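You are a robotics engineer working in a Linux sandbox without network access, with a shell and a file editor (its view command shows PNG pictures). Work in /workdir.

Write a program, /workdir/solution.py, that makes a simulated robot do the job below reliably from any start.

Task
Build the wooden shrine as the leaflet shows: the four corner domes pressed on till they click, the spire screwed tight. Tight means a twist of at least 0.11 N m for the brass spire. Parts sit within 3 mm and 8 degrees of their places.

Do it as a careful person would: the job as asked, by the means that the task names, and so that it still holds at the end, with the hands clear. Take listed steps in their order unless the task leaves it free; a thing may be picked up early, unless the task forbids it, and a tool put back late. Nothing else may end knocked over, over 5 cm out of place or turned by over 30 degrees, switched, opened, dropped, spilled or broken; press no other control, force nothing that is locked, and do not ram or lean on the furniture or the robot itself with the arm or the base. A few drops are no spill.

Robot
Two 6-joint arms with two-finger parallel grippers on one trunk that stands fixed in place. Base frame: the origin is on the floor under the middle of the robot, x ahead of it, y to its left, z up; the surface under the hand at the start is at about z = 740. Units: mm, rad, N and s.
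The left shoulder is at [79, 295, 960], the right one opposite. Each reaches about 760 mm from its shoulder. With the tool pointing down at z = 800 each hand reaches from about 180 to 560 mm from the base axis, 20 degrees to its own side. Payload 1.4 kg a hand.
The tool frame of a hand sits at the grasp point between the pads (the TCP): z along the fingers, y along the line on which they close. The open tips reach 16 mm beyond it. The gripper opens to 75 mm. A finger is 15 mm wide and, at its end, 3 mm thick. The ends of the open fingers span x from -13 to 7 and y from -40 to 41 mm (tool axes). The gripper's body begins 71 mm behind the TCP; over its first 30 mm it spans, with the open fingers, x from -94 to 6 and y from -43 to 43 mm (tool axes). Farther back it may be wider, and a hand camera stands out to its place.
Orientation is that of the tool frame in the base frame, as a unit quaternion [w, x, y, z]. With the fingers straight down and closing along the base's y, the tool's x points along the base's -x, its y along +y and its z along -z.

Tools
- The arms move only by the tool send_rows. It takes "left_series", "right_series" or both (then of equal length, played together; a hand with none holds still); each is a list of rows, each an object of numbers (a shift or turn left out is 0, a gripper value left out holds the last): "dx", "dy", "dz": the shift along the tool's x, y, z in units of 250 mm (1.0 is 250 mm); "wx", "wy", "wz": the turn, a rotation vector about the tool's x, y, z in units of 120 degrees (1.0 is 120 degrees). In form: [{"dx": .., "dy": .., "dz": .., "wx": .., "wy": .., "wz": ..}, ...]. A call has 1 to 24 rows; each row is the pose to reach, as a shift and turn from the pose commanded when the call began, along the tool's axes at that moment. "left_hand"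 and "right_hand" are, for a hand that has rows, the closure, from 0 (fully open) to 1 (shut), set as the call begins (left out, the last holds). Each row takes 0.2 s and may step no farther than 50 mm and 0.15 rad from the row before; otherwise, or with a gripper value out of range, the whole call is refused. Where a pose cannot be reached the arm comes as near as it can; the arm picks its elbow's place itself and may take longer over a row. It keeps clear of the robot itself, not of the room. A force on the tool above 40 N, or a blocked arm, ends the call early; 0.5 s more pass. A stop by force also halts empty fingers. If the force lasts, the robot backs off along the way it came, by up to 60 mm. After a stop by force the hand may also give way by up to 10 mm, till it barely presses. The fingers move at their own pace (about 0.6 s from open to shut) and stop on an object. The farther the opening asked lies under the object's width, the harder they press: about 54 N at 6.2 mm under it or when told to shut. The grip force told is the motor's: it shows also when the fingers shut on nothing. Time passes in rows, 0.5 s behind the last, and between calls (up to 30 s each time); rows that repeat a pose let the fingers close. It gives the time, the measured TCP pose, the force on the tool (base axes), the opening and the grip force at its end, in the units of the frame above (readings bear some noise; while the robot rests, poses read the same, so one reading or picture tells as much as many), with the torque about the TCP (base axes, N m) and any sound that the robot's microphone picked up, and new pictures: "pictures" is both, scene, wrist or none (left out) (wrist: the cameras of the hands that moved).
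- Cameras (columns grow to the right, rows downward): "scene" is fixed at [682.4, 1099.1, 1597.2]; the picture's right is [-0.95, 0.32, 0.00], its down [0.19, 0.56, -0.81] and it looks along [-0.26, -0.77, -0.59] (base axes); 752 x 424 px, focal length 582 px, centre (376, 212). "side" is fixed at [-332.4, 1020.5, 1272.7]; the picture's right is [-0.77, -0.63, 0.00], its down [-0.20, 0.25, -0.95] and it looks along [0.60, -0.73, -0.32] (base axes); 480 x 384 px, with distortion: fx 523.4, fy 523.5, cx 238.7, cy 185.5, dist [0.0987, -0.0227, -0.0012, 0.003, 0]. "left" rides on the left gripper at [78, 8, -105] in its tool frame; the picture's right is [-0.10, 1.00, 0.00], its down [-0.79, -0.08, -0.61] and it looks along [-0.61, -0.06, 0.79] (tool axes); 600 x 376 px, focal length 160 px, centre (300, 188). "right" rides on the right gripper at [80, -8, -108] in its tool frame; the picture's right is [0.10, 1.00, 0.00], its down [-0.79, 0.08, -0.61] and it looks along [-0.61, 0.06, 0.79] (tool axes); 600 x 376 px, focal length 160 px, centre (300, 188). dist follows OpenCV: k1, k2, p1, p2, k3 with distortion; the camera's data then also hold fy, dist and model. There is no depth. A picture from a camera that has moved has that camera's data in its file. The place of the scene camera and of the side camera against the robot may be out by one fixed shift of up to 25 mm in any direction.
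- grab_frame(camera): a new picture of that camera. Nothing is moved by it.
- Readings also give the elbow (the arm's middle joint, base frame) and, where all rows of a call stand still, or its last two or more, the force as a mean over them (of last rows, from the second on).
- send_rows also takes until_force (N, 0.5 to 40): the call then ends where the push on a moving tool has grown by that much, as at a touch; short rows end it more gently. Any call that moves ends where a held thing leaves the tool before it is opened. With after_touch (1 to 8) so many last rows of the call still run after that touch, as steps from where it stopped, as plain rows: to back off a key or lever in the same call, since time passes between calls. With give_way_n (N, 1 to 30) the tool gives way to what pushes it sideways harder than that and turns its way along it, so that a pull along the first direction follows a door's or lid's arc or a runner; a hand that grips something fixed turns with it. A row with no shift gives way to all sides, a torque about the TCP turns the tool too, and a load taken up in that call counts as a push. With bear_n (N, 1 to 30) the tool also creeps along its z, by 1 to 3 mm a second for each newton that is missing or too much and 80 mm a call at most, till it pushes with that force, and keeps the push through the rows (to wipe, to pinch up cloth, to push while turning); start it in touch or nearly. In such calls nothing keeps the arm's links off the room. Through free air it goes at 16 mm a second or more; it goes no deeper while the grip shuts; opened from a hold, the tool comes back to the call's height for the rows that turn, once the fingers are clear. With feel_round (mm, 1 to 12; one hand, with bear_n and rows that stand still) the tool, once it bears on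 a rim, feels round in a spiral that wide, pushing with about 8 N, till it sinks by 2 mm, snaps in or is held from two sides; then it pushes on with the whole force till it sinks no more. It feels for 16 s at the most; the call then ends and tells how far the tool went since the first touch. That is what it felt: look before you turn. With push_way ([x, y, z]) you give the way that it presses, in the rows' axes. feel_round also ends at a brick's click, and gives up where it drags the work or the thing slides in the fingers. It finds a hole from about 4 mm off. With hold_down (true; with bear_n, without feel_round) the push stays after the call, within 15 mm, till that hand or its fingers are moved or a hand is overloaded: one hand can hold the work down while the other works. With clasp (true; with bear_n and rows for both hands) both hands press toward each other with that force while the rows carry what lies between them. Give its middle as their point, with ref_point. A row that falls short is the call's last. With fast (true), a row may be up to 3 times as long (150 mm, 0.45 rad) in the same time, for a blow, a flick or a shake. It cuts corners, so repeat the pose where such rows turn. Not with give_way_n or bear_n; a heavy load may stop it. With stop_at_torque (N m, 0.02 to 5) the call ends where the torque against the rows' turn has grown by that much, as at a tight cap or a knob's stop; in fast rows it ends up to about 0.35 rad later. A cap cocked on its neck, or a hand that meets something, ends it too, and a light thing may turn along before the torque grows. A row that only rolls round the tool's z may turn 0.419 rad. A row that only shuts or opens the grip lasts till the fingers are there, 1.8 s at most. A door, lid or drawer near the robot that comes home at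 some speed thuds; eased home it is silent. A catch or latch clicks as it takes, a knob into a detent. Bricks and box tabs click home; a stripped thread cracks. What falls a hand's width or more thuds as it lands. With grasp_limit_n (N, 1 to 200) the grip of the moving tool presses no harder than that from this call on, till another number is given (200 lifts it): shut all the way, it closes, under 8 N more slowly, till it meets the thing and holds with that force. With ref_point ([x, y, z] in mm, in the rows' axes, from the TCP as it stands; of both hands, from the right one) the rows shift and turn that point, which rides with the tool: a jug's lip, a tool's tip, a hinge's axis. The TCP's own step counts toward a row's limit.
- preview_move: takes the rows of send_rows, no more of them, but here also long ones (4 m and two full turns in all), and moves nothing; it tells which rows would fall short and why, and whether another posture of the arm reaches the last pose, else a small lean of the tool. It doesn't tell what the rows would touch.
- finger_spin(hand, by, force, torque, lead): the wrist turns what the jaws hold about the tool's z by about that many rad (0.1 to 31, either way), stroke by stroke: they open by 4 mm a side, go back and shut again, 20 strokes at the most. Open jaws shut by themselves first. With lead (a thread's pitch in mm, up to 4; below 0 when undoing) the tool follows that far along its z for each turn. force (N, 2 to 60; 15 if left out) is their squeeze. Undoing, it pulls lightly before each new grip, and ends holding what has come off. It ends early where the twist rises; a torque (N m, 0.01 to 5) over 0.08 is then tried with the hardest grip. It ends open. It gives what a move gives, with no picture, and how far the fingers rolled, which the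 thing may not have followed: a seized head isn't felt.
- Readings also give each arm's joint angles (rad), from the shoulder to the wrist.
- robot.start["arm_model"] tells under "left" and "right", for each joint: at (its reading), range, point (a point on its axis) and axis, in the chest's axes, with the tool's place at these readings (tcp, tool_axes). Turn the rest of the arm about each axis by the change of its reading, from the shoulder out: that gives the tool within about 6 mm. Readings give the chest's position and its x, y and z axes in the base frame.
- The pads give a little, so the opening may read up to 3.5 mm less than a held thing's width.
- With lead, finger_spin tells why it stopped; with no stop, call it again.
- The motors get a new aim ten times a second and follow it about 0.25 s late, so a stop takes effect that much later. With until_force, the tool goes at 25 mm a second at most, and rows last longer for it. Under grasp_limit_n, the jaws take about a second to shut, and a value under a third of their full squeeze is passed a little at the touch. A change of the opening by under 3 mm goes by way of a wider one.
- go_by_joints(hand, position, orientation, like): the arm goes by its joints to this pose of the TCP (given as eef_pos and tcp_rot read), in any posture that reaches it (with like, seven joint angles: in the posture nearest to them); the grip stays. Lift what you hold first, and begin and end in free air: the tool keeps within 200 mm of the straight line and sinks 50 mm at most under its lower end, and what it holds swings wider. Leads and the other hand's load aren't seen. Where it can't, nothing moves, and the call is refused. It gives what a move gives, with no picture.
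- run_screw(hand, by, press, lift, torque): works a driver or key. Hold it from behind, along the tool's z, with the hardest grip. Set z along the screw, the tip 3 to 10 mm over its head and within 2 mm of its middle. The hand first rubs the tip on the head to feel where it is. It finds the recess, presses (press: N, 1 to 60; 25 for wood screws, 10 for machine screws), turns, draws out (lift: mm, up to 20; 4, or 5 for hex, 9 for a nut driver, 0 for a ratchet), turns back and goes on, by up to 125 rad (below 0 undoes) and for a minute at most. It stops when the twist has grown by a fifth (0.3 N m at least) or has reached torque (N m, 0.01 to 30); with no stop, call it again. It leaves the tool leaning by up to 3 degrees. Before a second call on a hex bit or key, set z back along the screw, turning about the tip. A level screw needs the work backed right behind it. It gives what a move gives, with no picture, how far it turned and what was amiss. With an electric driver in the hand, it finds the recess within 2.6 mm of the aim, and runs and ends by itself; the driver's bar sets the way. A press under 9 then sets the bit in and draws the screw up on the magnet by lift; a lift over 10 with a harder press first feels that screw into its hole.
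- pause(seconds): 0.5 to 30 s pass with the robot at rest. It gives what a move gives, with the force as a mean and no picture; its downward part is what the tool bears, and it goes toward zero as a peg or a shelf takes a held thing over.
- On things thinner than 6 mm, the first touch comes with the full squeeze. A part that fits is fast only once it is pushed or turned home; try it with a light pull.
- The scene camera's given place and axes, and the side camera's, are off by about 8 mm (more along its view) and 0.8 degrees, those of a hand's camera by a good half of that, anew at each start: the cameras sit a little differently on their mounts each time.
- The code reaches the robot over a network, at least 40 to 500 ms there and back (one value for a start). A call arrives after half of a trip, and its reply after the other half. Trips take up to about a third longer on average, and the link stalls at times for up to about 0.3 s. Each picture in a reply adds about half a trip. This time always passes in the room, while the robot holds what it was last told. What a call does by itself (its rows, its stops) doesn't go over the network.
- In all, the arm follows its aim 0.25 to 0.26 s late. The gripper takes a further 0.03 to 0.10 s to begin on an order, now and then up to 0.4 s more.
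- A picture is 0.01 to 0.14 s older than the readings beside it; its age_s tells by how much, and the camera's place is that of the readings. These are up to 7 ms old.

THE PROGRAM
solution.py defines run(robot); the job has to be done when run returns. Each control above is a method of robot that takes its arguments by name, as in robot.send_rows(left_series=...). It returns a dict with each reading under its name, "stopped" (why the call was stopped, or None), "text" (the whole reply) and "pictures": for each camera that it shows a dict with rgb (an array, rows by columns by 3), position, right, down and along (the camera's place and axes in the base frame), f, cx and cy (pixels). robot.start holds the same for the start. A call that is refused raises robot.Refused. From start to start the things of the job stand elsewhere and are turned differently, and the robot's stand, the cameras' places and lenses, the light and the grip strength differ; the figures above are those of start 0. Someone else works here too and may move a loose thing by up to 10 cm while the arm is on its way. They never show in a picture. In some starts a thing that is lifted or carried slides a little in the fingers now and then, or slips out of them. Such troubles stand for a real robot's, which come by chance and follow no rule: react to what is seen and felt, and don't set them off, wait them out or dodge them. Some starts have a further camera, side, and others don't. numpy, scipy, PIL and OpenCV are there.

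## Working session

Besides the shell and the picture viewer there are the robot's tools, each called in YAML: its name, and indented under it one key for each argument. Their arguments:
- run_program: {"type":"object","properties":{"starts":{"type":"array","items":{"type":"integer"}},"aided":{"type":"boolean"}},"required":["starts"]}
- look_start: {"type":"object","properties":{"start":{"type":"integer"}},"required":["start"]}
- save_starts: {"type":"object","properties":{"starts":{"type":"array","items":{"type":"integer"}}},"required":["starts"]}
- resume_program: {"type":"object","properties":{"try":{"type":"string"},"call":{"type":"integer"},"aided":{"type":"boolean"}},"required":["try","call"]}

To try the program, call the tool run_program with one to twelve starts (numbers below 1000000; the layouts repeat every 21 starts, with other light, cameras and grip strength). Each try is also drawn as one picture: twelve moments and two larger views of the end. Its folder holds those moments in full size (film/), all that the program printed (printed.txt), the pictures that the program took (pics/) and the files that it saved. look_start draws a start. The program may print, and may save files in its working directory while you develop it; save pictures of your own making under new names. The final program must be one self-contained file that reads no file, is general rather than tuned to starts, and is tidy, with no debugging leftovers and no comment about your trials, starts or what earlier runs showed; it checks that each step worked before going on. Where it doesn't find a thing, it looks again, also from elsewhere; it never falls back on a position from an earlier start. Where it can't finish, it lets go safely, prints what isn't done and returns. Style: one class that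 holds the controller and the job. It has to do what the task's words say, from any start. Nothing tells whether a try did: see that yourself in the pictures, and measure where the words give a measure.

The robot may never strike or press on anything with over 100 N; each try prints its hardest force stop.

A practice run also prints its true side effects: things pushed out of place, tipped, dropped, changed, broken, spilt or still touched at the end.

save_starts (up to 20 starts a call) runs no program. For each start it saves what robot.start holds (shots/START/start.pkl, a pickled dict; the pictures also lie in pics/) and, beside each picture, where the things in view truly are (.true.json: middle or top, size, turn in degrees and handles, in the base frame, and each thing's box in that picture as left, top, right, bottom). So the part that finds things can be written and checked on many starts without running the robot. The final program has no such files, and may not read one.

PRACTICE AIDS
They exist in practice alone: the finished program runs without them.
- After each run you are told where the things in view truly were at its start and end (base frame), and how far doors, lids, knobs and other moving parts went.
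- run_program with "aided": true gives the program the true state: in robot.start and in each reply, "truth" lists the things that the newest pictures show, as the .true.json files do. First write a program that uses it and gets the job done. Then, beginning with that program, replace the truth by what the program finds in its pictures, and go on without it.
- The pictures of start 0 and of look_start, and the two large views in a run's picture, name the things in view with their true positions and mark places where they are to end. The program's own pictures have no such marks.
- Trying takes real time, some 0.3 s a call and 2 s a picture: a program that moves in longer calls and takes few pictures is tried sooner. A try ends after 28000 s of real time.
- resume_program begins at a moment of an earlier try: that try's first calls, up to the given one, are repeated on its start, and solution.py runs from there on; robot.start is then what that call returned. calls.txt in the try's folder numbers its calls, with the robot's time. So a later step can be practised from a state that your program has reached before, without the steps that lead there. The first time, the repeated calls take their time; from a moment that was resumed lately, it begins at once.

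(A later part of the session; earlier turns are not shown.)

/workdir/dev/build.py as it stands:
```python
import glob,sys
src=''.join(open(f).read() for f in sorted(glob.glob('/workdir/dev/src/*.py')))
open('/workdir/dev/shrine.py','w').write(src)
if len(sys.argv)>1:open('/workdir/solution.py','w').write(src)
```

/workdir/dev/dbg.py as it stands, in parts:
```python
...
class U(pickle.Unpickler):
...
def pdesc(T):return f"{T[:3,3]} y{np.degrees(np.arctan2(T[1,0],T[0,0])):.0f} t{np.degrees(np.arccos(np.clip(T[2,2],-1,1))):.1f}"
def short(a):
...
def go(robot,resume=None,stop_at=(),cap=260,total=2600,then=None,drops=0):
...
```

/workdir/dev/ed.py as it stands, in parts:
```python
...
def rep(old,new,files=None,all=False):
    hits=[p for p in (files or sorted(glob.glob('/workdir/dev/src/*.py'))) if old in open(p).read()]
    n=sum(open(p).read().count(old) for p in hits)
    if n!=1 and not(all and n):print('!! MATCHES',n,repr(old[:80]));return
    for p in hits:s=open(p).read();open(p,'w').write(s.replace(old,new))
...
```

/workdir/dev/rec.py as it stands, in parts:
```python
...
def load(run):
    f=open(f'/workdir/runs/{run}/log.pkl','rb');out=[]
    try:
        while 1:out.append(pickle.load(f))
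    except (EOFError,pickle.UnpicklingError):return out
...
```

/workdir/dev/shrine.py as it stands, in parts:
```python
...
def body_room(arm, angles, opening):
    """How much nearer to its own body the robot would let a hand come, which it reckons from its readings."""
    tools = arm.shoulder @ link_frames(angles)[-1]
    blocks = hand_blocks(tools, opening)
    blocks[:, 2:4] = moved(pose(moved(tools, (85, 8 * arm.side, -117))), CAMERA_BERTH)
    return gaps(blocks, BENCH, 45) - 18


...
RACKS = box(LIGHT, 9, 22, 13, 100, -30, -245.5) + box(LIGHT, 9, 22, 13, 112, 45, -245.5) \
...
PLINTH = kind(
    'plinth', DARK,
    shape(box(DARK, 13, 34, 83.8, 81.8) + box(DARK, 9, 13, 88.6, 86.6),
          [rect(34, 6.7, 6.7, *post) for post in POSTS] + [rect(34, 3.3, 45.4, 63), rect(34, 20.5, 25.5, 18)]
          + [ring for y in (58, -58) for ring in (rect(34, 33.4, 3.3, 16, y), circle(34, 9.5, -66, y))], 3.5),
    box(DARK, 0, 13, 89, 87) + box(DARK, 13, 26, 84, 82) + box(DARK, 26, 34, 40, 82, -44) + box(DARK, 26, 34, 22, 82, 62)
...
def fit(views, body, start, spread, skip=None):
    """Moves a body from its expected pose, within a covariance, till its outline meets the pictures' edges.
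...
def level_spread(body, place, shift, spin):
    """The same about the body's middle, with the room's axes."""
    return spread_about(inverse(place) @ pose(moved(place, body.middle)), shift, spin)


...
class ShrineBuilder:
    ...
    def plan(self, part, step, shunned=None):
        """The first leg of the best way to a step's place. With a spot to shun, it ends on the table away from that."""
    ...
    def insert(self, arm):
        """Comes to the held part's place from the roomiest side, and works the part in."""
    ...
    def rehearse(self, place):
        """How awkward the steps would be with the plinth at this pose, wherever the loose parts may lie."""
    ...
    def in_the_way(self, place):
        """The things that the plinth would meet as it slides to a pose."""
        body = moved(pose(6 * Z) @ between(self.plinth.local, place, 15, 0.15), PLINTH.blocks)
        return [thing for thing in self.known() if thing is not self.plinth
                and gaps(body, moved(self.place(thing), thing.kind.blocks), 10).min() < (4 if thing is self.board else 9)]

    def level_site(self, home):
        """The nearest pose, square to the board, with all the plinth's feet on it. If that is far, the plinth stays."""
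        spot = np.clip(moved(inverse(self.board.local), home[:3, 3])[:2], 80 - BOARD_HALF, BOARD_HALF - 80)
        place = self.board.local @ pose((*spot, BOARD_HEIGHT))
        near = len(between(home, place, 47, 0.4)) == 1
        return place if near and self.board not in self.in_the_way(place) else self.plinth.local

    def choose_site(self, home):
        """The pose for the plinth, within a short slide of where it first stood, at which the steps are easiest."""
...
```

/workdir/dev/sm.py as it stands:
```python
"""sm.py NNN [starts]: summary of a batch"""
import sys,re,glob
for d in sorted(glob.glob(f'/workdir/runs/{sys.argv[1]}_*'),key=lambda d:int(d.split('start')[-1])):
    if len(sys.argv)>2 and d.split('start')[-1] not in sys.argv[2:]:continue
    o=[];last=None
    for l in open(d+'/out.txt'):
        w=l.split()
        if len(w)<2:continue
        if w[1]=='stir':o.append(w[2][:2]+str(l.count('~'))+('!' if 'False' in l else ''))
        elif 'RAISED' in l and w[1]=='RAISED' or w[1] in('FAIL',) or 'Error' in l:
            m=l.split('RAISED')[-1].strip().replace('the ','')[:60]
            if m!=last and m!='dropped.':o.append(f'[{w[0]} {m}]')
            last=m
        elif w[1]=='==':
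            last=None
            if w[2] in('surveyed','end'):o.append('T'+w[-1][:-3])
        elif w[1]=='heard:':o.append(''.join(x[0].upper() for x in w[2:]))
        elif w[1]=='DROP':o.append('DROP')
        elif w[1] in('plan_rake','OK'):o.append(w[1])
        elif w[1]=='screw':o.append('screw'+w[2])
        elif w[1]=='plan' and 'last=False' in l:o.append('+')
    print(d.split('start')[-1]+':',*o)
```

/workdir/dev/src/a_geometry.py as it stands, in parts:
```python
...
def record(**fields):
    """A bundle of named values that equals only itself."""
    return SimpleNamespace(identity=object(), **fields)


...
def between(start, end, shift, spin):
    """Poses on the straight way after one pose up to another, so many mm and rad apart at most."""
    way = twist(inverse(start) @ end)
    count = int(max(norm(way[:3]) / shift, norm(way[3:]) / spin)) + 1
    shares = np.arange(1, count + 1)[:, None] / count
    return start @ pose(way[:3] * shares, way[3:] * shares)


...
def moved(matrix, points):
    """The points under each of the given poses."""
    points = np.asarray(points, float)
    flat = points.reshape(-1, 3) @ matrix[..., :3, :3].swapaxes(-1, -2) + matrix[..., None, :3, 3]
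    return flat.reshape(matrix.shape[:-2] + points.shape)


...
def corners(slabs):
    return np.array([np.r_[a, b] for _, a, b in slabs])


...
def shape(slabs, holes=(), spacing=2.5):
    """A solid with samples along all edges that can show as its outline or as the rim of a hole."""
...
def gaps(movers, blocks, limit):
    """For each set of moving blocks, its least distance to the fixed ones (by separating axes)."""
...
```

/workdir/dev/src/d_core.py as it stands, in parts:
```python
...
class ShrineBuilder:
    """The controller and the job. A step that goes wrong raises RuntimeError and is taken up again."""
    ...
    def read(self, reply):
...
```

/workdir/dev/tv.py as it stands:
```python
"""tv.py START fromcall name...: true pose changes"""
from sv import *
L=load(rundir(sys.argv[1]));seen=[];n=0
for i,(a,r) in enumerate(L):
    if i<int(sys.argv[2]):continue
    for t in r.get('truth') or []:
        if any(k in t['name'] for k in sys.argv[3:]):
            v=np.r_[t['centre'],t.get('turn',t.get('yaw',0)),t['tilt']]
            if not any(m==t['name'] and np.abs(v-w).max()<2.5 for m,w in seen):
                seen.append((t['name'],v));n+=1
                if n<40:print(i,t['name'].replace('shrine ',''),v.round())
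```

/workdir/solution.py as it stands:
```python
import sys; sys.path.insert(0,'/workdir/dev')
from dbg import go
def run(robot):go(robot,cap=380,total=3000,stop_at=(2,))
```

```bash
cd /workdir/dev; grep -E 'surveyed|choose_site|RAISED' ../runs/039_start*/out.txt | cut -c1-150; cat at.py; cat > e5.py <<'E'
from ed import *
rep('''        near = len(between(home, place, 47, 0.4)) == 1
        return place if near and self.board not in self.in_the_way(place) else self.plinth.local
''','''        room = gaps(moved(place, PLINTH.blocks)[None], moved(self.board.local, corners(RACKS)), 10)[0]
        return place if room > 5 and len(between(home, place, 47, 0.4)) == 1 else self.plinth.local
''')
E
python3 e5.py; python3 build.py
```

```text
../runs/039_start107/out.txt:95 choose_site -> [ 379.2 -119.6  745. ] y5 t3.4
../runs/039_start107/out.txt:95 == surveyed cpu 92 clock 246.10
../runs/039_start107/out.txt:95 choose_site -> [ 379.2 -119.6  745. ] y5 t3.4
../runs/039_start107/out.txt:95 == surveyed cpu 92 clock 246.10
../runs/039_start65/out.txt:103 choose_site -> [ 378.6 -120.5  745.1] y5 t3.3
../runs/039_start65/out.txt:103 == surveyed cpu 104 clock 264.50
../runs/039_start65/out.txt:103 choose_site -> [ 378.6 -120.5  745.1] y5 t3.3
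../runs/039_start65/out.txt:103 == surveyed cpu 104 clock 264.50
"""at.py RUN x,y,z n1 n2 ... : crops about a point"""
from sv import *
V=load_views(rundir(sys.argv[1]));out=[];o=dict(a.split('=') for a in sys.argv if '=' in a);R=int(o.get('r',35))
for a in sys.argv[2:]:
    if ',' in a:p=np.array(eval(a),float)
    elif a.isdigit():
        v=mk(V[int(a)]);u,w=project(v,moved(inverse(v.camera),p));out.append(draw(v,float(o.get('s',3.4)),(u-R,w-R,u+R,w+R),'raw' in sys.argv))
geo.sheet(out,min(6,len(out)))
```

```bash
cd /workdir/dev; cat > t2.py <<'E'
from dbg import *
for run,n in(('039_start107',95),('039_start65',103)):
    b=ShrineBuilder.__new__(ShrineBuilder);vars(b).update(U(open(f'/workdir/runs/{run}/cp{n}.pkl','rb')).load())
    p=b.choose_site(b.plinth.local);print(pdesc(p),short(b.in_the_way(p)),short(b.plan(b.plinth,record(base=None,goal=p,depth=0))),b.rehearse(p),b.rehearse(b.plinth.local))
E
python3 t2.py; cat > ../solution.py <<'E'
import sys; sys.path.insert(0,'/workdir/dev')
from dbg import go
def run(robot):go(robot,cap=380,total=3000,stop_at=(1,))
E
```

```text
[ 420.7 -119.8  748.2] y-0 t0.2 [board-2] <right w56 c5.8 last=True [ 420.7 -119.8  748.2] y-0 t0.2 lean20> 0.0 0.0
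[ 420.  -120.9  748. ] y-1 t0.2 [board-2] <right w56 c5.8 last=True [ 420.  -120.9  748. ] y-1 t0.2 lean20> 0.0 0.0
```

run_program:
  starts: [107,65,44]
  aided: true

```text
start 107: the program ran to its end; ended at 284 s after 142 calls; force stops 0; side effects: none; picture: runs/040_start107/film.png
truly, at the start (base frame, mm): shrine plinth middle [378.0, -119.0, 762.0], turned -85.0 degrees; red shrine seat middle [605.0, -142.0, 762.0], turned -125.0 degrees; fretted back screen middle [545.0, -410.0, 808.0], turned -90.0 degrees; side railing middle [470.0, -301.0, 776.0], turned -90.0 degrees; small shrine lamp middle [322.0, -342.0, 758.0], turned 80.0 degrees; side railing middle [470.0, -409.0, 776.0], turned -90.0 degrees; small shrine lamp middle [456.0, -565.0, 758.0], turned -41.0 degrees; shrine pillar middle [625.0, -327.0, 827.0], turned -90.0 degrees; shrine pillar middle [625.0, -379.0, 827.0], turned -90.0 degrees; shrine pillar middle [625.0, -431.0, 827.0], turned -90.0 degrees; shrine pillar middle [625.0, -483.0, 827.0], turned -90.0 degrees; shrine roof middle [570.0, 95.0, 791.0], turned -90.0 degrees; large tower tier middle [679.0, 231.0, 756.0], turned 28.0 degrees; middle tower tier middle [315.0, 212.0, 755.0], turned 66.0 degrees; small tower tier middle [583.0, 314.0, 755.0], turned 70.0 degrees; brass arch crest middle [545.0, -285.0, 772.0], turned -90.0 degrees
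truly, at the end (base frame, mm): shrine plinth middle [421.0, -122.0, 766.0], turned -90.0 degrees; red shrine seat middle [438.0, -121.0, 790.0], turned -90.0 degrees; fretted back screen middle [545.0, -410.0, 808.0], turned -90.0 degrees; side railing middle [470.0, -301.0, 776.0], turned -90.0 degrees; small shrine lamp middle [322.0, -342.0, 758.0], turned 80.0 degrees; side railing middle [470.0, -409.0, 776.0], turned -90.0 degrees; small shrine lamp middle [456.0, -565.0, 758.0], turned -41.0 degrees; shrine pillar middle [625.0, -327.0, 827.0], turned -90.0 degrees; shrine pillar middle [625.0, -379.0, 827.0], turned -90.0 degrees; shrine pillar middle [625.0, -431.0, 827.0], turned -90.0 degrees; shrine pillar middle [625.0, -483.0, 827.0], turned -90.0 degrees; shrine roof middle [570.0, 95.0, 791.0], turned -90.0 degrees; large tower tier middle [737.0, 279.0, 750.0], turned 23.0 degrees; middle tower tier middle [315.0, 212.0, 755.0], turned 66.0 degrees; small tower tier middle [583.0, 314.0, 755.0], turned 70.0 degrees; brass arch crest middle [545.0, -285.0, 772.0], turned -90.0 degrees
stop
1 0 74

start 65: the program ran to its end; ended at 285 s after 147 calls; force stops 0; side effects: none; picture: runs/040_start65/film.png
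truly, at the start (base frame, mm): shrine plinth middle [378.0, -118.0, 762.0], turned -85.0 degrees; red shrine seat middle [605.0, -142.0, 762.0], turned -125.0 degrees; fretted back screen middle [545.0, -410.0, 808.0], turned -90.0 degrees; side railing middle [470.0, -301.0, 776.0], turned -90.0 degrees; small shrine lamp middle [322.0, -342.0, 758.0], turned 80.0 degrees; side railing middle [470.0, -409.0, 776.0], turned -90.0 degrees; small shrine lamp middle [456.0, -565.0, 758.0], turned -41.0 degrees; shrine pillar middle [625.0, -327.0, 827.0], turned -90.0 degrees; shrine pillar middle [625.0, -379.0, 827.0], turned -90.0 degrees; shrine pillar middle [625.0, -431.0, 827.0], turned -90.0 degrees; shrine pillar middle [625.0, -483.0, 827.0], turned -90.0 degrees; shrine roof middle [570.0, 95.0, 791.0], turned -90.0 degrees; large tower tier middle [679.0, 231.0, 756.0], turned 28.0 degrees; middle tower tier middle [315.0, 212.0, 755.0], turned 66.0 degrees; small tower tier middle [583.0, 314.0, 755.0], turned 70.0 degrees; brass arch crest middle [545.0, -285.0, 772.0], turned -90.0 degrees
truly, at the end (base frame, mm): shrine plinth middle [419.0, -120.0, 766.0], turned -90.0 degrees; red shrine seat middle [437.0, -120.0, 790.0], turned -90.0 degrees; fretted back screen middle [545.0, -410.0, 808.0], turned -90.0 degrees; side railing middle [470.0, -301.0, 776.0], turned -90.0 degrees; small shrine lamp middle [322.0, -342.0, 758.0], turned 80.0 degrees; side railing middle [470.0, -409.0, 776.0], turned -90.0 degrees; small shrine lamp middle [456.0, -565.0, 758.0], turned -41.0 degrees; shrine pillar middle [625.0, -327.0, 827.0], turned -90.0 degrees; shrine pillar middle [625.0, -379.0, 827.0], turned -90.0 degrees; shrine pillar middle [625.0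, -431.0, 827.0], turned -90.0 degrees; shrine pillar middle [625.0, -483.0, 827.0], turned -90.0 degrees; shrine roof middle [570.0, 95.0, 791.0], turned -90.0 degrees; large tower tier middle [679.0, 231.0, 756.0], turned 28.0 degrees; middle tower tier middle [315.0, 212.0, 755.0], turned 66.0 degrees; small tower tier middle [583.0, 314.0, 755.0], turned 70.0 degrees; brass arch crest middle [545.0, -285.0, 772.0], turned -90.0 degrees
stop
1 0 70

start 44: the program ran to its end; ended at 359 s after 168 calls; force stops 0; side effects: none; picture: runs/040_start44/film.png
truly, at the start (base frame, mm): shrine plinth middle [378.0, -119.0, 762.0], turned -85.0 degrees; red shrine seat middle [605.0, -142.0, 762.0], turned -125.0 degrees; fretted back screen middle [545.0, -410.0, 808.0], turned -90.0 degrees; side railing middle [470.0, -301.0, 776.0], turned -90.0 degrees; small shrine lamp middle [322.0, -342.0, 758.0], turned 80.0 degrees; side railing middle [470.0, -409.0, 776.0], turned -90.0 degrees; small shrine lamp middle [456.0, -565.0, 758.0], turned -41.0 degrees; shrine pillar middle [625.0, -327.0, 827.0], turned -90.0 degrees; shrine pillar middle [625.0, -379.0, 827.0], turned -90.0 degrees; shrine pillar middle [625.0, -431.0, 827.0], turned -90.0 degrees; shrine pillar middle [625.0, -483.0, 827.0], turned -90.0 degrees; shrine roof middle [570.0, 95.0, 791.0], turned -90.0 degrees; large tower tier middle [679.0, 231.0, 756.0], turned 28.0 degrees; middle tower tier middle [315.0, 212.0, 755.0], turned 66.0 degrees; small tower tier middle [583.0, 314.0, 755.0], turned 70.0 degrees; brass arch crest middle [545.0, -285.0, 772.0], turned -90.0 degrees
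truly, at the end (base frame, mm): shrine plinth middle [416.0, -122.0, 766.0], turned -90.0 degrees; red shrine seat middle [434.0, -122.0, 790.0], turned -90.0 degrees; fretted back screen middle [545.0, -410.0, 808.0], turned -90.0 degrees; side railing middle [470.0, -301.0, 776.0], turned -90.0 degrees; small shrine lamp middle [322.0, -342.0, 758.0], turned 80.0 degrees; side railing middle [470.0, -409.0, 776.0], turned -90.0 degrees; small shrine lamp middle [456.0, -565.0, 758.0], turned -41.0 degrees; shrine pillar middle [625.0, -327.0, 827.0], turned -90.0 degrees; shrine pillar middle [625.0, -379.0, 827.0], turned -90.0 degrees; shrine pillar middle [625.0, -431.0, 827.0], turned -90.0 degrees; shrine pillar middle [625.0, -483.0, 827.0], turned -90.0 degrees; shrine roof middle [570.0, 95.0, 791.0], turned -90.0 degrees; large tower tier middle [679.0, 231.0, 756.0], turned 28.0 degrees; middle tower tier middle [315.0, 212.0, 755.0], turned 66.0 degrees; small tower tier middle [583.0, 314.0, 755.0], turned 70.0 degrees; brass arch crest middle [545.0, -285.0, 772.0], turned -90.0 degrees
stop
1 0 105
```

```bash
cd /workdir/dev; python3 build.py x; for s in 107 65 44; do awk '/choose_site/{f=1} /== step 0/{f=0} f' ../runs/040_start$s/out.txt | cut -c1-150; python3 tv.py 040_start$s 0 plinth; done; python3 sm.py 040
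```

```text
95 choose_site -> [ 419. -120.  748.] y-0 t0.2
95 == surveyed cpu 69 clock 230.10
95 plan plinth-3 -> <right w56 c5.8 last=True [ 419. -120.  748.] y-0 t0.2 lean20>
97 look r plin:0.92/0.3/0.1 boar:0.88/0.3/0.0 roof:0.84/0.2/0.0
99 look r plin:0.85/2.1/0.3 boar:0.87/0.4/0.0 roof:0.83/0.3/0.0
101 take plinth-3 -> None
110 track v110 plin:0.93/1.9/0.8
110 register plinth-3 [ 418.8 -121.7  749.5] y-0 t0.9 -> None
110 choose_site -> [ 419.7 -122.7  749.2] y-0 t0.1
110 == surveyed cpu 71 clock 251.10
0 plinth [ 378. -119.  762.  -85.    3.]
102 plinth [ 373. -122.  769.  -90.    1.]
103 plinth [ 378. -122.  767.  -90.    1.]
105 plinth [ 420. -121.  771.  -90.    1.]
106 plinth [ 421. -121.  767.  -90.    1.]
101 choose_site -> [ 420.2 -119.2  747.9] y-0 t0.2
101 == surveyed cpu 65 clock 236.20
101 plan plinth-3 -> <right w56 c5.8 last=True [ 420.2 -119.2  747.9] y-0 t0.2 lean20>
104 look r plin:0.88/0.2/0.1 boar:0.81/0.3/0.0 roof:0.78/0.3/0.0
106 look r plin:0.81/1.3/0.2 boar:0.77/0.3/0.0 roof:0.69/0.5/0.1
108 take plinth-3 -> None
116 track v116 plin:0.92/2.5/0.6
116 register plinth-3 [ 418.2 -120.8  751.7] y-0 t0.8 -> None
116 choose_site -> [ 418.8 -120.4  749.3] y-0 t0.2
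116 == surveyed cpu 66 clock 254.60
0 plinth [ 378. -118.  762.  -85.    3.]
109 plinth [ 374. -121.  767.  -90.    1.]
110 plinth [ 380. -120.  770.  -90.    2.]
111 plinth [ 415. -118.  768.  -89.    1.]
112 plinth [ 420. -119.  769.  -90.    1.]
114 plinth [ 419. -120.  766.  -90.    0.]
125 choose_site -> [ 422.  -120.5  747.8] y-0 t0.2
125 == surveyed cpu 101 clock 309.50
125 plan plinth-3 -> <right w56 c5.8 last=True [ 422.  -120.5  747.8] y-0 t0.2 lean20>
127 look r plin:0.90/0.3/0.1 boar:0.81/0.1/0.0 roof:0.74/0.2/0.0
129 look r plin:0.86/1.7/0.3 boar:0.76/0.3/0.0 roof:0.70/0.4/0.0
131 take plinth-3 -> None
140 track v140 plin:0.93/1.1/0.9
140 register plinth-3 [ 417.  -124.5  750.2] y-0 t1.0 -> None
140 choose_site -> [ 417.6 -124.2  749.2] y-1 t0.2
140 == surveyed cpu 103 clock 328.40
0 plinth [ 378. -119.  762.  -85.    3.]
132 plinth [ 376. -123.  769.  -90.    1.]
134 plinth [ 379. -121.  770.  -90.    1.]
135 plinth [ 420. -121.  768.  -90.    1.]
137 plinth [ 416. -122.  767.  -90.    1.]
44: T309 T328 se0 [168 168 FAIL stop] T358
65: T236 T254 se1 [147 147 FAIL stop] T284
107: T230 T251 se0 [142 142 FAIL stop] T282
```

```bash
cd /workdir/dev; rm -rf src_040; cp -r src src_040; python3 build.py x; cd ..; wc -l solution.py; python3 -m pyflakes solution.py 2>&1 | head; awk 'length>128{print FILENAME":"FNR": "length}' solution.py; grep -nE 'open\(|pickle|truth|import |print\(' solution.py; python3 - <<'E'
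import ast,re
s=open('/workdir/solution.py').read();t=ast.parse(s)
names=[n.name for n in ast.walk(t) if isinstance(n,ast.FunctionDef)]+[x.id for n in t.body if isinstance(n,ast.Assign) for tg in n.targets for x in ast.walk(tg) if isinstance(x,ast.Name)]
print([n for n in names if len(re.findall(r'\b'+n+r'\b',s))<2])
E
cd dev; timeout 300 python3 -u fk.py 032_start84 2>&1 | tail -3 | cut -c1-200
```

```text
2120 solution.py
python3.13: No module named pyflakes
solution.py:591: 129
solution.py:775: 132
solution.py:1401: 132
solution.py:1505: 139
8:from contextlib import suppress
9:from itertools import combinations, product
10:from types import SimpleNamespace
12:import cv2
13:import numpy as np
14:from scipy.sparse.csgraph import dijkstra
15:from scipy.spatial.transform import Rotation
1890:        print(f'The spire is tight after {step.turned / (2 * np.pi):.2f} turns, at a twist of {felt:.2f} N m.')
2064:                print(f'Setback: {setback}.')
2112:        print('Not done: ' + '; '.join(left) + '.' if left else 'The shrine is built.')
['__init__']
032_start84 17s clock 643 R4 pil:11  is tight after 0.11 turns, at a twist of 0.33 N m. e is built.
```

```bash
cd /workdir; for n in 591 775 1401 1505; do sed -n "${n}p" solution.py; done; ls runs | tail -3
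```

```text
    return max((fit(views, body, start, level_spread(body, start, 2, 9)) for start in starts), key=lambda each: each.score).place
        fits = [fit([view], part.kind.shape, place @ part.local, spread, part.index) for part in self.parts if part.parent is thing]
                    gap = np.min([gaps(body[:, :6], blocks, 25) / 2, gaps(body[:, 6:10], blocks, 12.5), body_room(*posture) / 2], 0)
            costs = (0.13 / room.clip(0.01)) ** 2 + 4 * leans ** 2 - turns[:, :3, 0] @ (2 * unit(stroke.tips[-1] - stroke.tips[0]) - 2 * Z)
040_start107
040_start44
040_start65
```

```bash
cd /workdir/dev; cat > e6.py <<'E'
from ed import *
rep('''    return max((fit(views, body, start, level_spread(body, start, 2, 9)) for start in starts), key=lambda each: each.score).place
''','''    fits = [fit(views, body, start, level_spread(body, start, 2, 9)) for start in starts]
    return max(fits, key=lambda each: each.score).place
''')
rep('''spread, part.index) for part in self.parts if part.parent is thing]''','''spread, part.index)
                for part in self.parts if part.parent is thing]''')
rep('''gaps(body[:, 6:10], blocks, 12.5), body_room(*posture) / 2], 0)''','''gaps(body[:, 6:10], blocks, 12.5),
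                                  body_room(*posture) / 2], 0)''')
rep('''4 * leans ** 2 - turns[:, :3, 0] @ (2''','''4 * leans ** 2
            costs -= turns[:, :3, 0] @ (2''')
E
python3 e6.py; python3 build.py x; rm -rf src_040; cp -r src src_040; cd ..; python3 -c "import solution; print(solution.ShrineBuilder)"; head -c 300 solution.py
```

```text
<class 'solution.ShrineBuilder'>
"""Builds the wooden shrine with two soft arms and their hand cameras.

The outlines of the known parts are fitted to each picture. One Kalman filter keeps the poses of
the parts together with the errors of the arms, so every look also calibrates the robot. A planner
picks the hand, the grasp and an
```

run_program:
  starts: [117,118,119,120,121,122]

```text
start 117: the program ran to its end; ended at 1517 s after 980 calls; force stops 0; side effects: none; picture: runs/041_start117/film.png
truly, at the start (base frame, mm): shrine plinth middle [429.0, -160.0, 766.0], turned -90.0 degrees; red shrine seat middle [292.0, -191.0, 762.0], turned -176.0 degrees; fretted back screen middle [445.0, -460.0, 808.0], turned -90.0 degrees; side railing middle [370.0, -351.0, 776.0], turned -90.0 degrees; small shrine lamp middle [406.0, -571.0, 758.0], turned -19.0 degrees; side railing middle [370.0, -459.0, 776.0], turned -90.0 degrees; small shrine lamp middle [305.0, -534.0, 767.0], turned 119.0 degrees; shrine pillar middle [525.0, -377.0, 827.0], turned -90.0 degrees; shrine pillar middle [525.0, -429.0, 827.0], turned -90.0 degrees; shrine pillar middle [525.0, -481.0, 827.0], turned -90.0 degrees; shrine pillar middle [525.0, -533.0, 827.0], turned -90.0 degrees; shrine roof middle [470.0, 45.0, 791.0], turned -90.0 degrees; large tower tier middle [453.0, 270.0, 755.0], turned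 151.0 degrees; middle tower tier middle [245.0, 189.0, 759.0], turned -74.0 degrees; small tower tier middle [351.0, 166.0, 759.0], turned -126.0 degrees; brass arch crest middle [445.0, -335.0, 772.0], turned -90.0 degrees
truly, at the end (base frame, mm): shrine plinth middle [429.0, -160.0, 766.0], turned -90.0 degrees; red shrine seat middle [447.0, -160.0, 790.0], turned -90.0 degrees; fretted back screen middle [492.0, -160.0, 829.0], turned 90.0 degrees; side railing middle [445.0, -102.0, 797.0], turned 0.0 degrees; small shrine lamp middle [363.0, -218.0, 794.0], turned 95.0 degrees; side railing middle [445.0, -218.0, 797.0], turned 0.0 degrees; small shrine lamp middle [363.0, -102.0, 794.0], turned -111.0 degrees; shrine pillar middle [493.0, -102.0, 844.0], turned 0.0 degrees; shrine pillar middle [492.0, -218.0, 844.0], turned -90.0 degrees; shrine pillar middle [399.0, -101.0, 844.0], turned -90.0 degrees; shrine pillar middle [398.0, -218.0, 844.0], turned -90.0 degrees; shrine roof middle [446.0, -159.0, 940.0], turned -91.0 degrees; large tower tier middle [446.0, -160.0, 920.0], turned 89.0 degrees; middle tower tier middle [446.0, -159.0, 940.0], turned 89.0 degrees; small tower tier middle [446.0, -159.0, 960.0], turned -91.0 degrees; brass arch crest middle [391.0, -159.0, 920.0], turned -91.0 degrees
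Setback: the dome is not where it was.
Setback: stopped in row 8 (right hand): the held thing left the tool; the commanded pose is now the measured one.
Setback: the middle tier is not in the fingers.
The spire is tight after 3.07 turns, at a twist of 0.21 N m.
The shrine is built.

start 118: the program ran to its end; ended at 1523 s after 1024 calls; force stops 0; side effects: none; picture: runs/041_start118/film.png
truly, at the start (base frame, mm): shrine plinth middle [479.0, -110.0, 766.0], turned -90.0 degrees; red shrine seat middle [344.0, -226.0, 762.0], turned 85.0 degrees; fretted back screen middle [495.0, -410.0, 808.0], turned -90.0 degrees; side railing middle [420.0, -301.0, 776.0], turned -90.0 degrees; small shrine lamp middle [516.0, -495.0, 767.0], turned -31.0 degrees; side railing middle [420.0, -409.0, 776.0], turned -90.0 degrees; small shrine lamp middle [460.0, -224.0, 767.0], turned -62.0 degrees; shrine pillar middle [575.0, -327.0, 827.0], turned -90.0 degrees; shrine pillar middle [575.0, -379.0, 827.0], turned -90.0 degrees; shrine pillar middle [575.0, -431.0, 827.0], turned -90.0 degrees; shrine pillar middle [575.0, -483.0, 827.0], turned -90.0 degrees; shrine roof middle [520.0, 95.0, 791.0], turned -90.0 degrees; large tower tier middle [664.0, 192.0, 750.0], turned -56.0 degrees; middle tower tier middle [421.0, 247.0, 759.0], turned -30.0 degrees; small tower tier middle [405.0, 116.0, 759.0], turned 56.0 degrees; brass arch crest middle [495.0, -285.0, 772.0], turned -90.0 degrees
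truly, at the end (base frame, mm): shrine plinth middle [489.0, -114.0, 766.0], turned -86.0 degrees; red shrine seat middle [506.0, -112.0, 790.0], turned 94.0 degrees; fretted back screen middle [547.0, -110.0, 829.0], turned 94.0 degrees; side railing middle [501.0, -55.0, 797.0], turned 4.0 degrees; small shrine lamp middle [426.0, -176.0, 794.0], turned 51.0 degrees; side railing middle [508.0, -171.0, 797.0], turned 3.0 degrees; small shrine lamp middle [419.0, -60.0, 794.0], turned -118.0 degrees; shrine pillar middle [548.0, -52.0, 844.0], turned -86.0 degrees; shrine pillar middle [555.0, -168.0, 844.0], turned -87.0 degrees; shrine pillar middle [455.0, -57.0, 844.0], turned -86.0 degrees; shrine pillar middle [461.0, -173.0, 844.0], turned -86.0 degrees; shrine roof middle [505.0, -112.0, 940.0], turned -87.0 degrees; large tower tier middle [505.0, -113.0, 920.0], turned 92.0 degrees; middle tower tier middle [505.0, -112.0, 940.0], turned -87.0 degrees; small tower tier middle [505.0, -112.0, 960.0], turned 96.0 degrees; brass arch crest middle [451.0, -115.0, 920.0], turned -87.0 degrees
The spire is tight after 3.07 turns, at a twist of 0.22 N m.
Not done: the back screen leans in its socket.

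start 119: the program ran to its end; ended at 10789 s after 4476 calls; force stops 2, the hardest at 40 N; side effects: none; picture: runs/041_start119/film.png
truly, at the start (base frame, mm): shrine plinth middle [529.0, -103.0, 766.0], turned -90.0 degrees; red shrine seat middle [667.0, -556.0, 753.0], turned 173.0 degrees; fretted back screen middle [543.0, -404.0, 808.0], turned -90.0 degrees; side railing middle [469.0, -294.0, 776.0], turned -90.0 degrees; small shrine lamp middle [414.0, -136.0, 767.0], turned 31.0 degrees; side railing middle [468.0, -402.0, 776.0], turned -90.0 degrees; small shrine lamp middle [394.0, -536.0, 750.0], turned -18.0 degrees; shrine pillar middle [624.0, -321.0, 827.0], turned -90.0 degrees; shrine pillar middle [623.0, -373.0, 827.0], turned -90.0 degrees; shrine pillar middle [623.0, -425.0, 827.0], turned -90.0 degrees; shrine pillar middle [623.0, -477.0, 827.0], turned -90.0 degrees; shrine roof middle [571.0, 101.0, 791.0], turned -90.0 degrees; large tower tier middle [512.0, 278.0, 759.0], turned 79.0 degrees; middle tower tier middle [323.0, 196.0, 756.0], turned 60.0 degrees; small tower tier middle [394.0, 55.0, 759.0], turned -85.0 degrees; brass arch crest middle [544.0, -279.0, 772.0], turned -90.0 degrees
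truly, at the end (base frame, mm): shrine plinth middle [578.0, -121.0, 767.0], turned -66.0 degrees; red shrine seat middle [597.0, -115.0, 789.0], turned -66.0 degrees; fretted back screen middle [644.0, -96.0, 825.0], turned 114.0 degrees; side railing middle [572.0, -63.0, 800.0], turned -156.0 degrees; small shrine lamp middle [502.0, -91.0, 804.0], turned 65.0 degrees; side railing middle [619.0, -170.0, 793.0], turned 24.0 degrees; small shrine lamp middle [543.0, -202.0, 795.0], turned 49.0 degrees; shrine pillar middle [621.0, -38.0, 846.0], turned -66.0 degrees; shrine pillar middle [671.0, -155.0, 838.0], turned -67.0 degrees; shrine pillar middle [533.0, -83.0, 850.0], turned -66.0 degrees; shrine pillar middle [594.0, -269.0, 765.0], turned -28.0 degrees; shrine roof middle [669.0, -93.0, 946.0], turned -25.0 degrees; large tower tier middle [665.0, -97.0, 927.0], turned 153.0 degrees; middle tower tier middle [511.0, -2.0, 759.0], turned 165.0 degrees; small tower tier middle [599.0, -73.0, 937.0], turned -31.0 degrees; brass arch crest middle [545.0, -278.0, 772.0], turned -90.0 degrees
t hand): the force on the tool passed its limit at 40 N (the readings are from after the stop); the commanded pose is now the measured one.
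Setback: the middle tier does not go in.
Setback: the middle tier does not go in.
Setback: the middle tier does not go in.
Setback: the middle tier was missed by the fingers.
Setback: the small tier has not stayed in its place.
Setback: the small tier was missed by the fingers.
Setback: the small tier is out of reach.
Setback: the small tier is out of reach.
Setback: the small tier is out of reach.
Setback: the small tier is out of reach.
Setback: the small tier is out of reach.
Setback: the small tier is out of reach.
Setback: the dome is not where it was.
Setback: the dome has left its place.
Setback: the dome is not where it was.
Setback: the dome has left its place.
Setback: the dome is not where it was.
Setback: the dome has left its place.
Setback: the dome is not where it was.
Setback: the dome has left its place.
Setback: the dome is out of reach.
Setback: the dome is out of reach.
Setback: the dome is out of reach.
Setback: the dome is out of reach.
Setback: the dome is out of reach.
Setback: the dome is out of reach.
Setback: the dome is out of reach.
Setback: the dome is out of reach.
Setback: the dome is out of reach.
Setback: the dome is out of reach.
Setback: the dome is out of reach.
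Setback: the dome is out of reach.
Setback: the dome is out of reach.
Setback: the dome is out of reach.
Setback: the dome is out of reach.
Setback: the small tier is out of reach.
Setback: the small tier is nowhere to be seen.
Setback: the small tier is nowhere to be seen.
Setback: the small tier is nowhere to be seen.
Setback: the small tier is nowhere to be seen.
Setback: the dome is out of reach.
Setback: the dome is out of reach.
Setback: the dome is out of reach.
Setback: the dome is out of reach.
Setback: the dome is out of reach.
Setback: the dome is out of reach.
Setback: the dome is out of reach.
Setback: the dome is out of reach.
Setback: the dome is out of reach.
Setback: the dome is out of reach.
Setback: the dome is out of reach.
Setback: the dome is not where it was.
Setback: the small tier is not where it was.
Setback: the small tier is nowhere to be seen.
Setback: the small tier is nowhere to be seen.
Not done: the lamp is not fitted; the dome is not fitted; the dome is not fitted; the dome is not fitted; the dome is not fitted; the small tier is not fitted; the spire is not fitted; the crest is not fitted.

start 120: the program ran to its end; ended at 2114 s after 1292 calls; force stops 0; side effects: none; picture: runs/041_start120/film.png
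truly, at the start (base frame, mm): shrine plinth middle [529.0, -10.0, 766.0], turned -90.0 degrees; red shrine seat middle [385.0, -60.0, 762.0], turned -4.0 degrees; fretted back screen middle [545.0, -310.0, 808.0], turned -90.0 degrees; side railing middle [470.0, -201.0, 776.0], turned -90.0 degrees; small shrine lamp middle [511.0, -442.0, 758.0], turned 180.0 degrees; side railing middle [470.0, -309.0, 776.0], turned -90.0 degrees; small shrine lamp middle [306.0, -164.0, 750.0], turned -88.0 degrees; shrine pillar middle [625.0, -227.0, 827.0], turned -90.0 degrees; shrine pillar middle [625.0, -279.0, 827.0], turned -90.0 degrees; shrine pillar middle [625.0, -331.0, 827.0], turned -90.0 degrees; shrine pillar middle [625.0, -383.0, 827.0], turned -90.0 degrees; shrine roof middle [570.0, 195.0, 791.0], turned -90.0 degrees; large tower tier middle [774.0, 289.0, 750.0], turned 97.0 degrees; middle tower tier middle [359.0, 309.0, 759.0], turned -22.0 degrees; small tower tier middle [389.0, 20.0, 759.0], turned -152.0 degrees; brass arch crest middle [545.0, -185.0, 772.0], turned -90.0 degrees
truly, at the end (base frame, mm): shrine plinth middle [491.0, -14.0, 766.0], turned -115.0 degrees; red shrine seat middle [507.0, -21.0, 790.0], turned -115.0 degrees; fretted back screen middle [548.0, -40.0, 829.0], turned 65.0 degrees; side railing middle [530.0, 33.0, 797.0], turned 155.0 degrees; small shrine lamp middle [406.0, -38.0, 794.0], turned -93.0 degrees; side railing middle [481.0, -73.0, 797.0], turned -25.0 degrees; small shrine lamp middle [456.0, 67.0, 794.0], turned 126.0 degrees; shrine pillar middle [573.0, 12.0, 844.0], turned -25.0 degrees; shrine pillar middle [523.0, -93.0, 844.0], turned -25.0 degrees; shrine pillar middle [488.0, 52.0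, 844.0], turned -26.0 degrees; shrine pillar middle [439.0, -53.0, 844.0], turned -25.0 degrees; shrine roof middle [506.0, -21.0, 940.0], turned -115.0 degrees; large tower tier middle [506.0, -21.0, 920.0], turned 65.0 degrees; middle tower tier middle [506.0, -21.0, 940.0], turned -115.0 degrees; small tower tier middle [507.0, -21.0, 960.0], turned -116.0 degrees; brass arch crest middle [457.0, 2.0, 920.0], turned -116.0 degrees
Setback: stopped in row 1 (right hand): the held thing left the tool; the commanded pose is now the measured one.
Setback: the seat is not in the fingers.
Setback: stopped in row 1 (right hand): the held thing left the tool; the commanded pose is now the measured one.
Setback: the lamp is not in the fingers.
Setback: stopped in row 8 (right hand): the held thing left the tool; the commanded pose is now the measured one.
Setback: the dome is not in the fingers.
Setback: stopped in row 9 (left hand): the held thing left the tool; the commanded pose is now the measured one.
Setback: the dome is not in the fingers.
The spire is tight after 3.07 turns, at a twist of 0.21 N m.
The shrine is built.

start 121: the program ran to its end; ended at 1291 s after 894 calls; force stops 0; side effects: none; picture: runs/041_start121/film.png
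truly, at the start (base frame, mm): shrine plinth middle [479.0, -10.0, 766.0], turned -90.0 degrees; red shrine seat middle [478.0, -472.0, 753.0], turned 170.0 degrees; fretted back screen middle [495.0, -310.0, 808.0], turned -90.0 degrees; side railing middle [420.0, -201.0, 776.0], turned -90.0 degrees; small shrine lamp middle [336.0, -325.0, 767.0], turned -17.0 degrees; side railing middle [420.0, -309.0, 776.0], turned -90.0 degrees; small shrine lamp middle [388.0, -211.0, 767.0], turned 72.0 degrees; shrine pillar middle [575.0, -227.0, 827.0], turned -90.0 degrees; shrine pillar middle [575.0, -279.0, 827.0], turned -90.0 degrees; shrine pillar middle [575.0, -331.0, 827.0], turned -90.0 degrees; shrine pillar middle [575.0, -383.0, 827.0], turned -90.0 degrees; shrine roof middle [338.0, 326.0, 791.0], turned -24.0 degrees; large tower tier middle [562.0, 372.0, 759.0], turned 77.0 degrees; middle tower tier middle [600.0, 265.0, 759.0], turned 8.0 degrees; small tower tier middle [297.0, 50.0, 759.0], turned -96.0 degrees; brass arch crest middle [495.0, -185.0, 772.0], turned -90.0 degrees
truly, at the end (base frame, mm): shrine plinth middle [479.0, -10.0, 766.0], turned -90.0 degrees; red shrine seat middle [497.0, -10.0, 790.0], turned -90.0 degrees; fretted back screen middle [542.0, -9.0, 829.0], turned 90.0 degrees; side railing middle [495.0, 48.0, 797.0], turned 180.0 degrees; small shrine lamp middle [413.0, -67.0, 794.0], turned 87.0 degrees; side railing middle [495.0, -68.0, 797.0], turned 0.0 degrees; small shrine lamp middle [413.0, 48.0, 794.0], turned 161.0 degrees; shrine pillar middle [543.0, 49.0, 844.0], turned -90.0 degrees; shrine pillar middle [542.0, -68.0, 844.0], turned -91.0 degrees; shrine pillar middle [449.0, 49.0, 844.0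], turned -90.0 degrees; shrine pillar middle [448.0, -67.0, 844.0], turned -90.0 degrees; shrine roof middle [496.0, -9.0, 940.0], turned -91.0 degrees; large tower tier middle [495.0, -9.0, 920.0], turned -91.0 degrees; middle tower tier middle [496.0, -9.0, 940.0], turned -91.0 degrees; small tower tier middle [496.0, -9.0, 960.0], turned -87.0 degrees; brass arch crest middle [441.0, -8.0, 920.0], turned -91.0 degrees
The spire is tight after 3.07 turns, at a twist of 0.23 N m.
The shrine is built.

start 122: the program ran to its end; ended at 1559 s after 989 calls; force stops 0; side effects: none; picture: runs/041_start122/film.png
truly, at the start (base frame, mm): shrine plinth middle [479.0, -110.0, 766.0], turned -90.0 degrees; red shrine seat middle [421.0, -532.0, 758.0], turned 158.0 degrees; fretted back screen middle [495.0, -410.0, 808.0], turned -90.0 degrees; side railing middle [420.0, -301.0, 776.0], turned -90.0 degrees; small shrine lamp middle [529.0, -335.0, 767.0], turned -169.0 degrees; side railing middle [420.0, -409.0, 776.0], turned -90.0 degrees; small shrine lamp middle [507.0, -497.0, 767.0], turned -45.0 degrees; shrine pillar middle [575.0, -327.0, 827.0], turned -90.0 degrees; shrine pillar middle [575.0, -379.0, 827.0], turned -90.0 degrees; shrine pillar middle [575.0, -431.0, 827.0], turned -90.0 degrees; shrine pillar middle [575.0, -483.0, 827.0], turned -90.0 degrees; shrine roof middle [520.0, 95.0, 791.0], turned -90.0 degrees; large tower tier middle [579.0, 261.0, 759.0], turned 83.0 degrees; middle tower tier middle [397.0, 117.0, 759.0], turned -107.0 degrees; small tower tier middle [329.0, 176.0, 759.0], turned 1.0 degrees; brass arch crest middle [495.0, -285.0, 772.0], turned -90.0 degrees
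truly, at the end (base frame, mm): shrine plinth middle [479.0, -110.0, 766.0], turned -90.0 degrees; red shrine seat middle [497.0, -110.0, 790.0], turned -89.0 degrees; fretted back screen middle [542.0, -110.0, 829.0], turned 90.0 degrees; side railing middle [494.0, -52.0, 797.0], turned 180.0 degrees; small shrine lamp middle [413.0, -52.0, 794.0], turned -168.0 degrees; side railing middle [495.0, -168.0, 797.0], turned 0.0 degrees; small shrine lamp middle [413.0, -169.0, 794.0], turned 31.0 degrees; shrine pillar middle [542.0, -52.0, 844.0], turned -90.0 degrees; shrine pillar middle [542.0, -168.0, 844.0], turned -90.0 degrees; shrine pillar middle [448.0, -52.0, 844.0], turned -90.0 degrees; shrine pillar middle [448.0, -169.0, 844.0], turned -90.0 degrees; shrine roof middle [495.0, -111.0, 940.0], turned -90.0 degrees; large tower tier middle [495.0, -111.0, 920.0], turned 90.0 degrees; middle tower tier middle [495.0, -111.0, 940.0], turned -90.0 degrees; small tower tier middle [495.0, -111.0, 960.0], turned -90.0 degrees; brass arch crest middle [441.0, -111.0, 920.0], turned -91.0 degrees
Setback: stopped in row 1 (right hand): the held thing left the tool; the commanded pose is now the measured one.
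Setback: the spire is not in the fingers.
Setback: stopped in row 8 (right hand): the held thing left the tool; the commanded pose is now the measured one.
Setback: the spire is not in the fingers.
The spire is tight after 3.08 turns, at a twist of 0.21 N m.
The shrine is built.
```

```bash
cd /workdir; uniq -c runs/041_start119/printed.txt | head -22 | cut -c1-170; for s in 105 106 108 111 113 114 116; do tail -1 runs/037_start$s/calls.txt; done; python3 - <<'E'
import cv2,numpy as np
ims=[]
for s in (117,118,120,121,122,119):
    import glob
    f=sorted(glob.glob(f'/workdir/runs/041_start{s}/film/*.png'))[-1];im=cv2.imread(f);h,w=im.shape[:2]
    im=cv2.resize(im[int(.12*h):int(.78*h),int(.22*w):int(.62*w)],(480,450),interpolation=cv2.INTER_CUBIC);cv2.putText(im,str(s),(5,22),0,.8,(255,0,0),2);ims.append(im)
cv2.imwrite('/workdir/v/ends.png',np.vstack([np.hstack(ims[:3]),np.hstack(ims[3:])]))
E
```

```text
      2 Setback: the lamp cannot be lined up.
      1 Setback: stopped in row 4 (right hand): the force on the tool passed its limit at 40 N (the readings are from after the stop); the commanded pose is now the measu
      1 Setback: the middle tier cannot be lined up.
      1 Setback: stopped in row 2 (right hand): the force on the tool passed its limit at 40 N (the readings are from after the stop); the commanded pose is now the measu
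      3 Setback: the middle tier does not go in.
      1 Setback: the middle tier was missed by the fingers.
      1 Setback: the small tier has not stayed in its place.
      1 Setback: the small tier was missed by the fingers.
      6 Setback: the small tier is out of reach.
      1 Setback: the dome is not where it was.
      1 Setback: the dome has left its place.
      1 Setback: the dome is not where it was.
      1 Setback: the dome has left its place.
      1 Setback: the dome is not where it was.
      1 Setback: the dome has left its place.
      1 Setback: the dome is not where it was.
      1 Setback: the dome has left its place.
     15 Setback: the dome is out of reach.
      1 Setback: the small tier is out of reach.
      4 Setback: the small tier is nowhere to be seen.
     11 Setback: the dome is out of reach.
      1 Setback: the dome is not where it was.
939 1465.5 s send_rows
1016 1477.0 s send_rows
984 1837.0 s send_rows
994 1525.1 s send_rows
1134 1614.4 s send_rows
1231 2023.1 s send_rows
1035 1810.5 s send_rows
```

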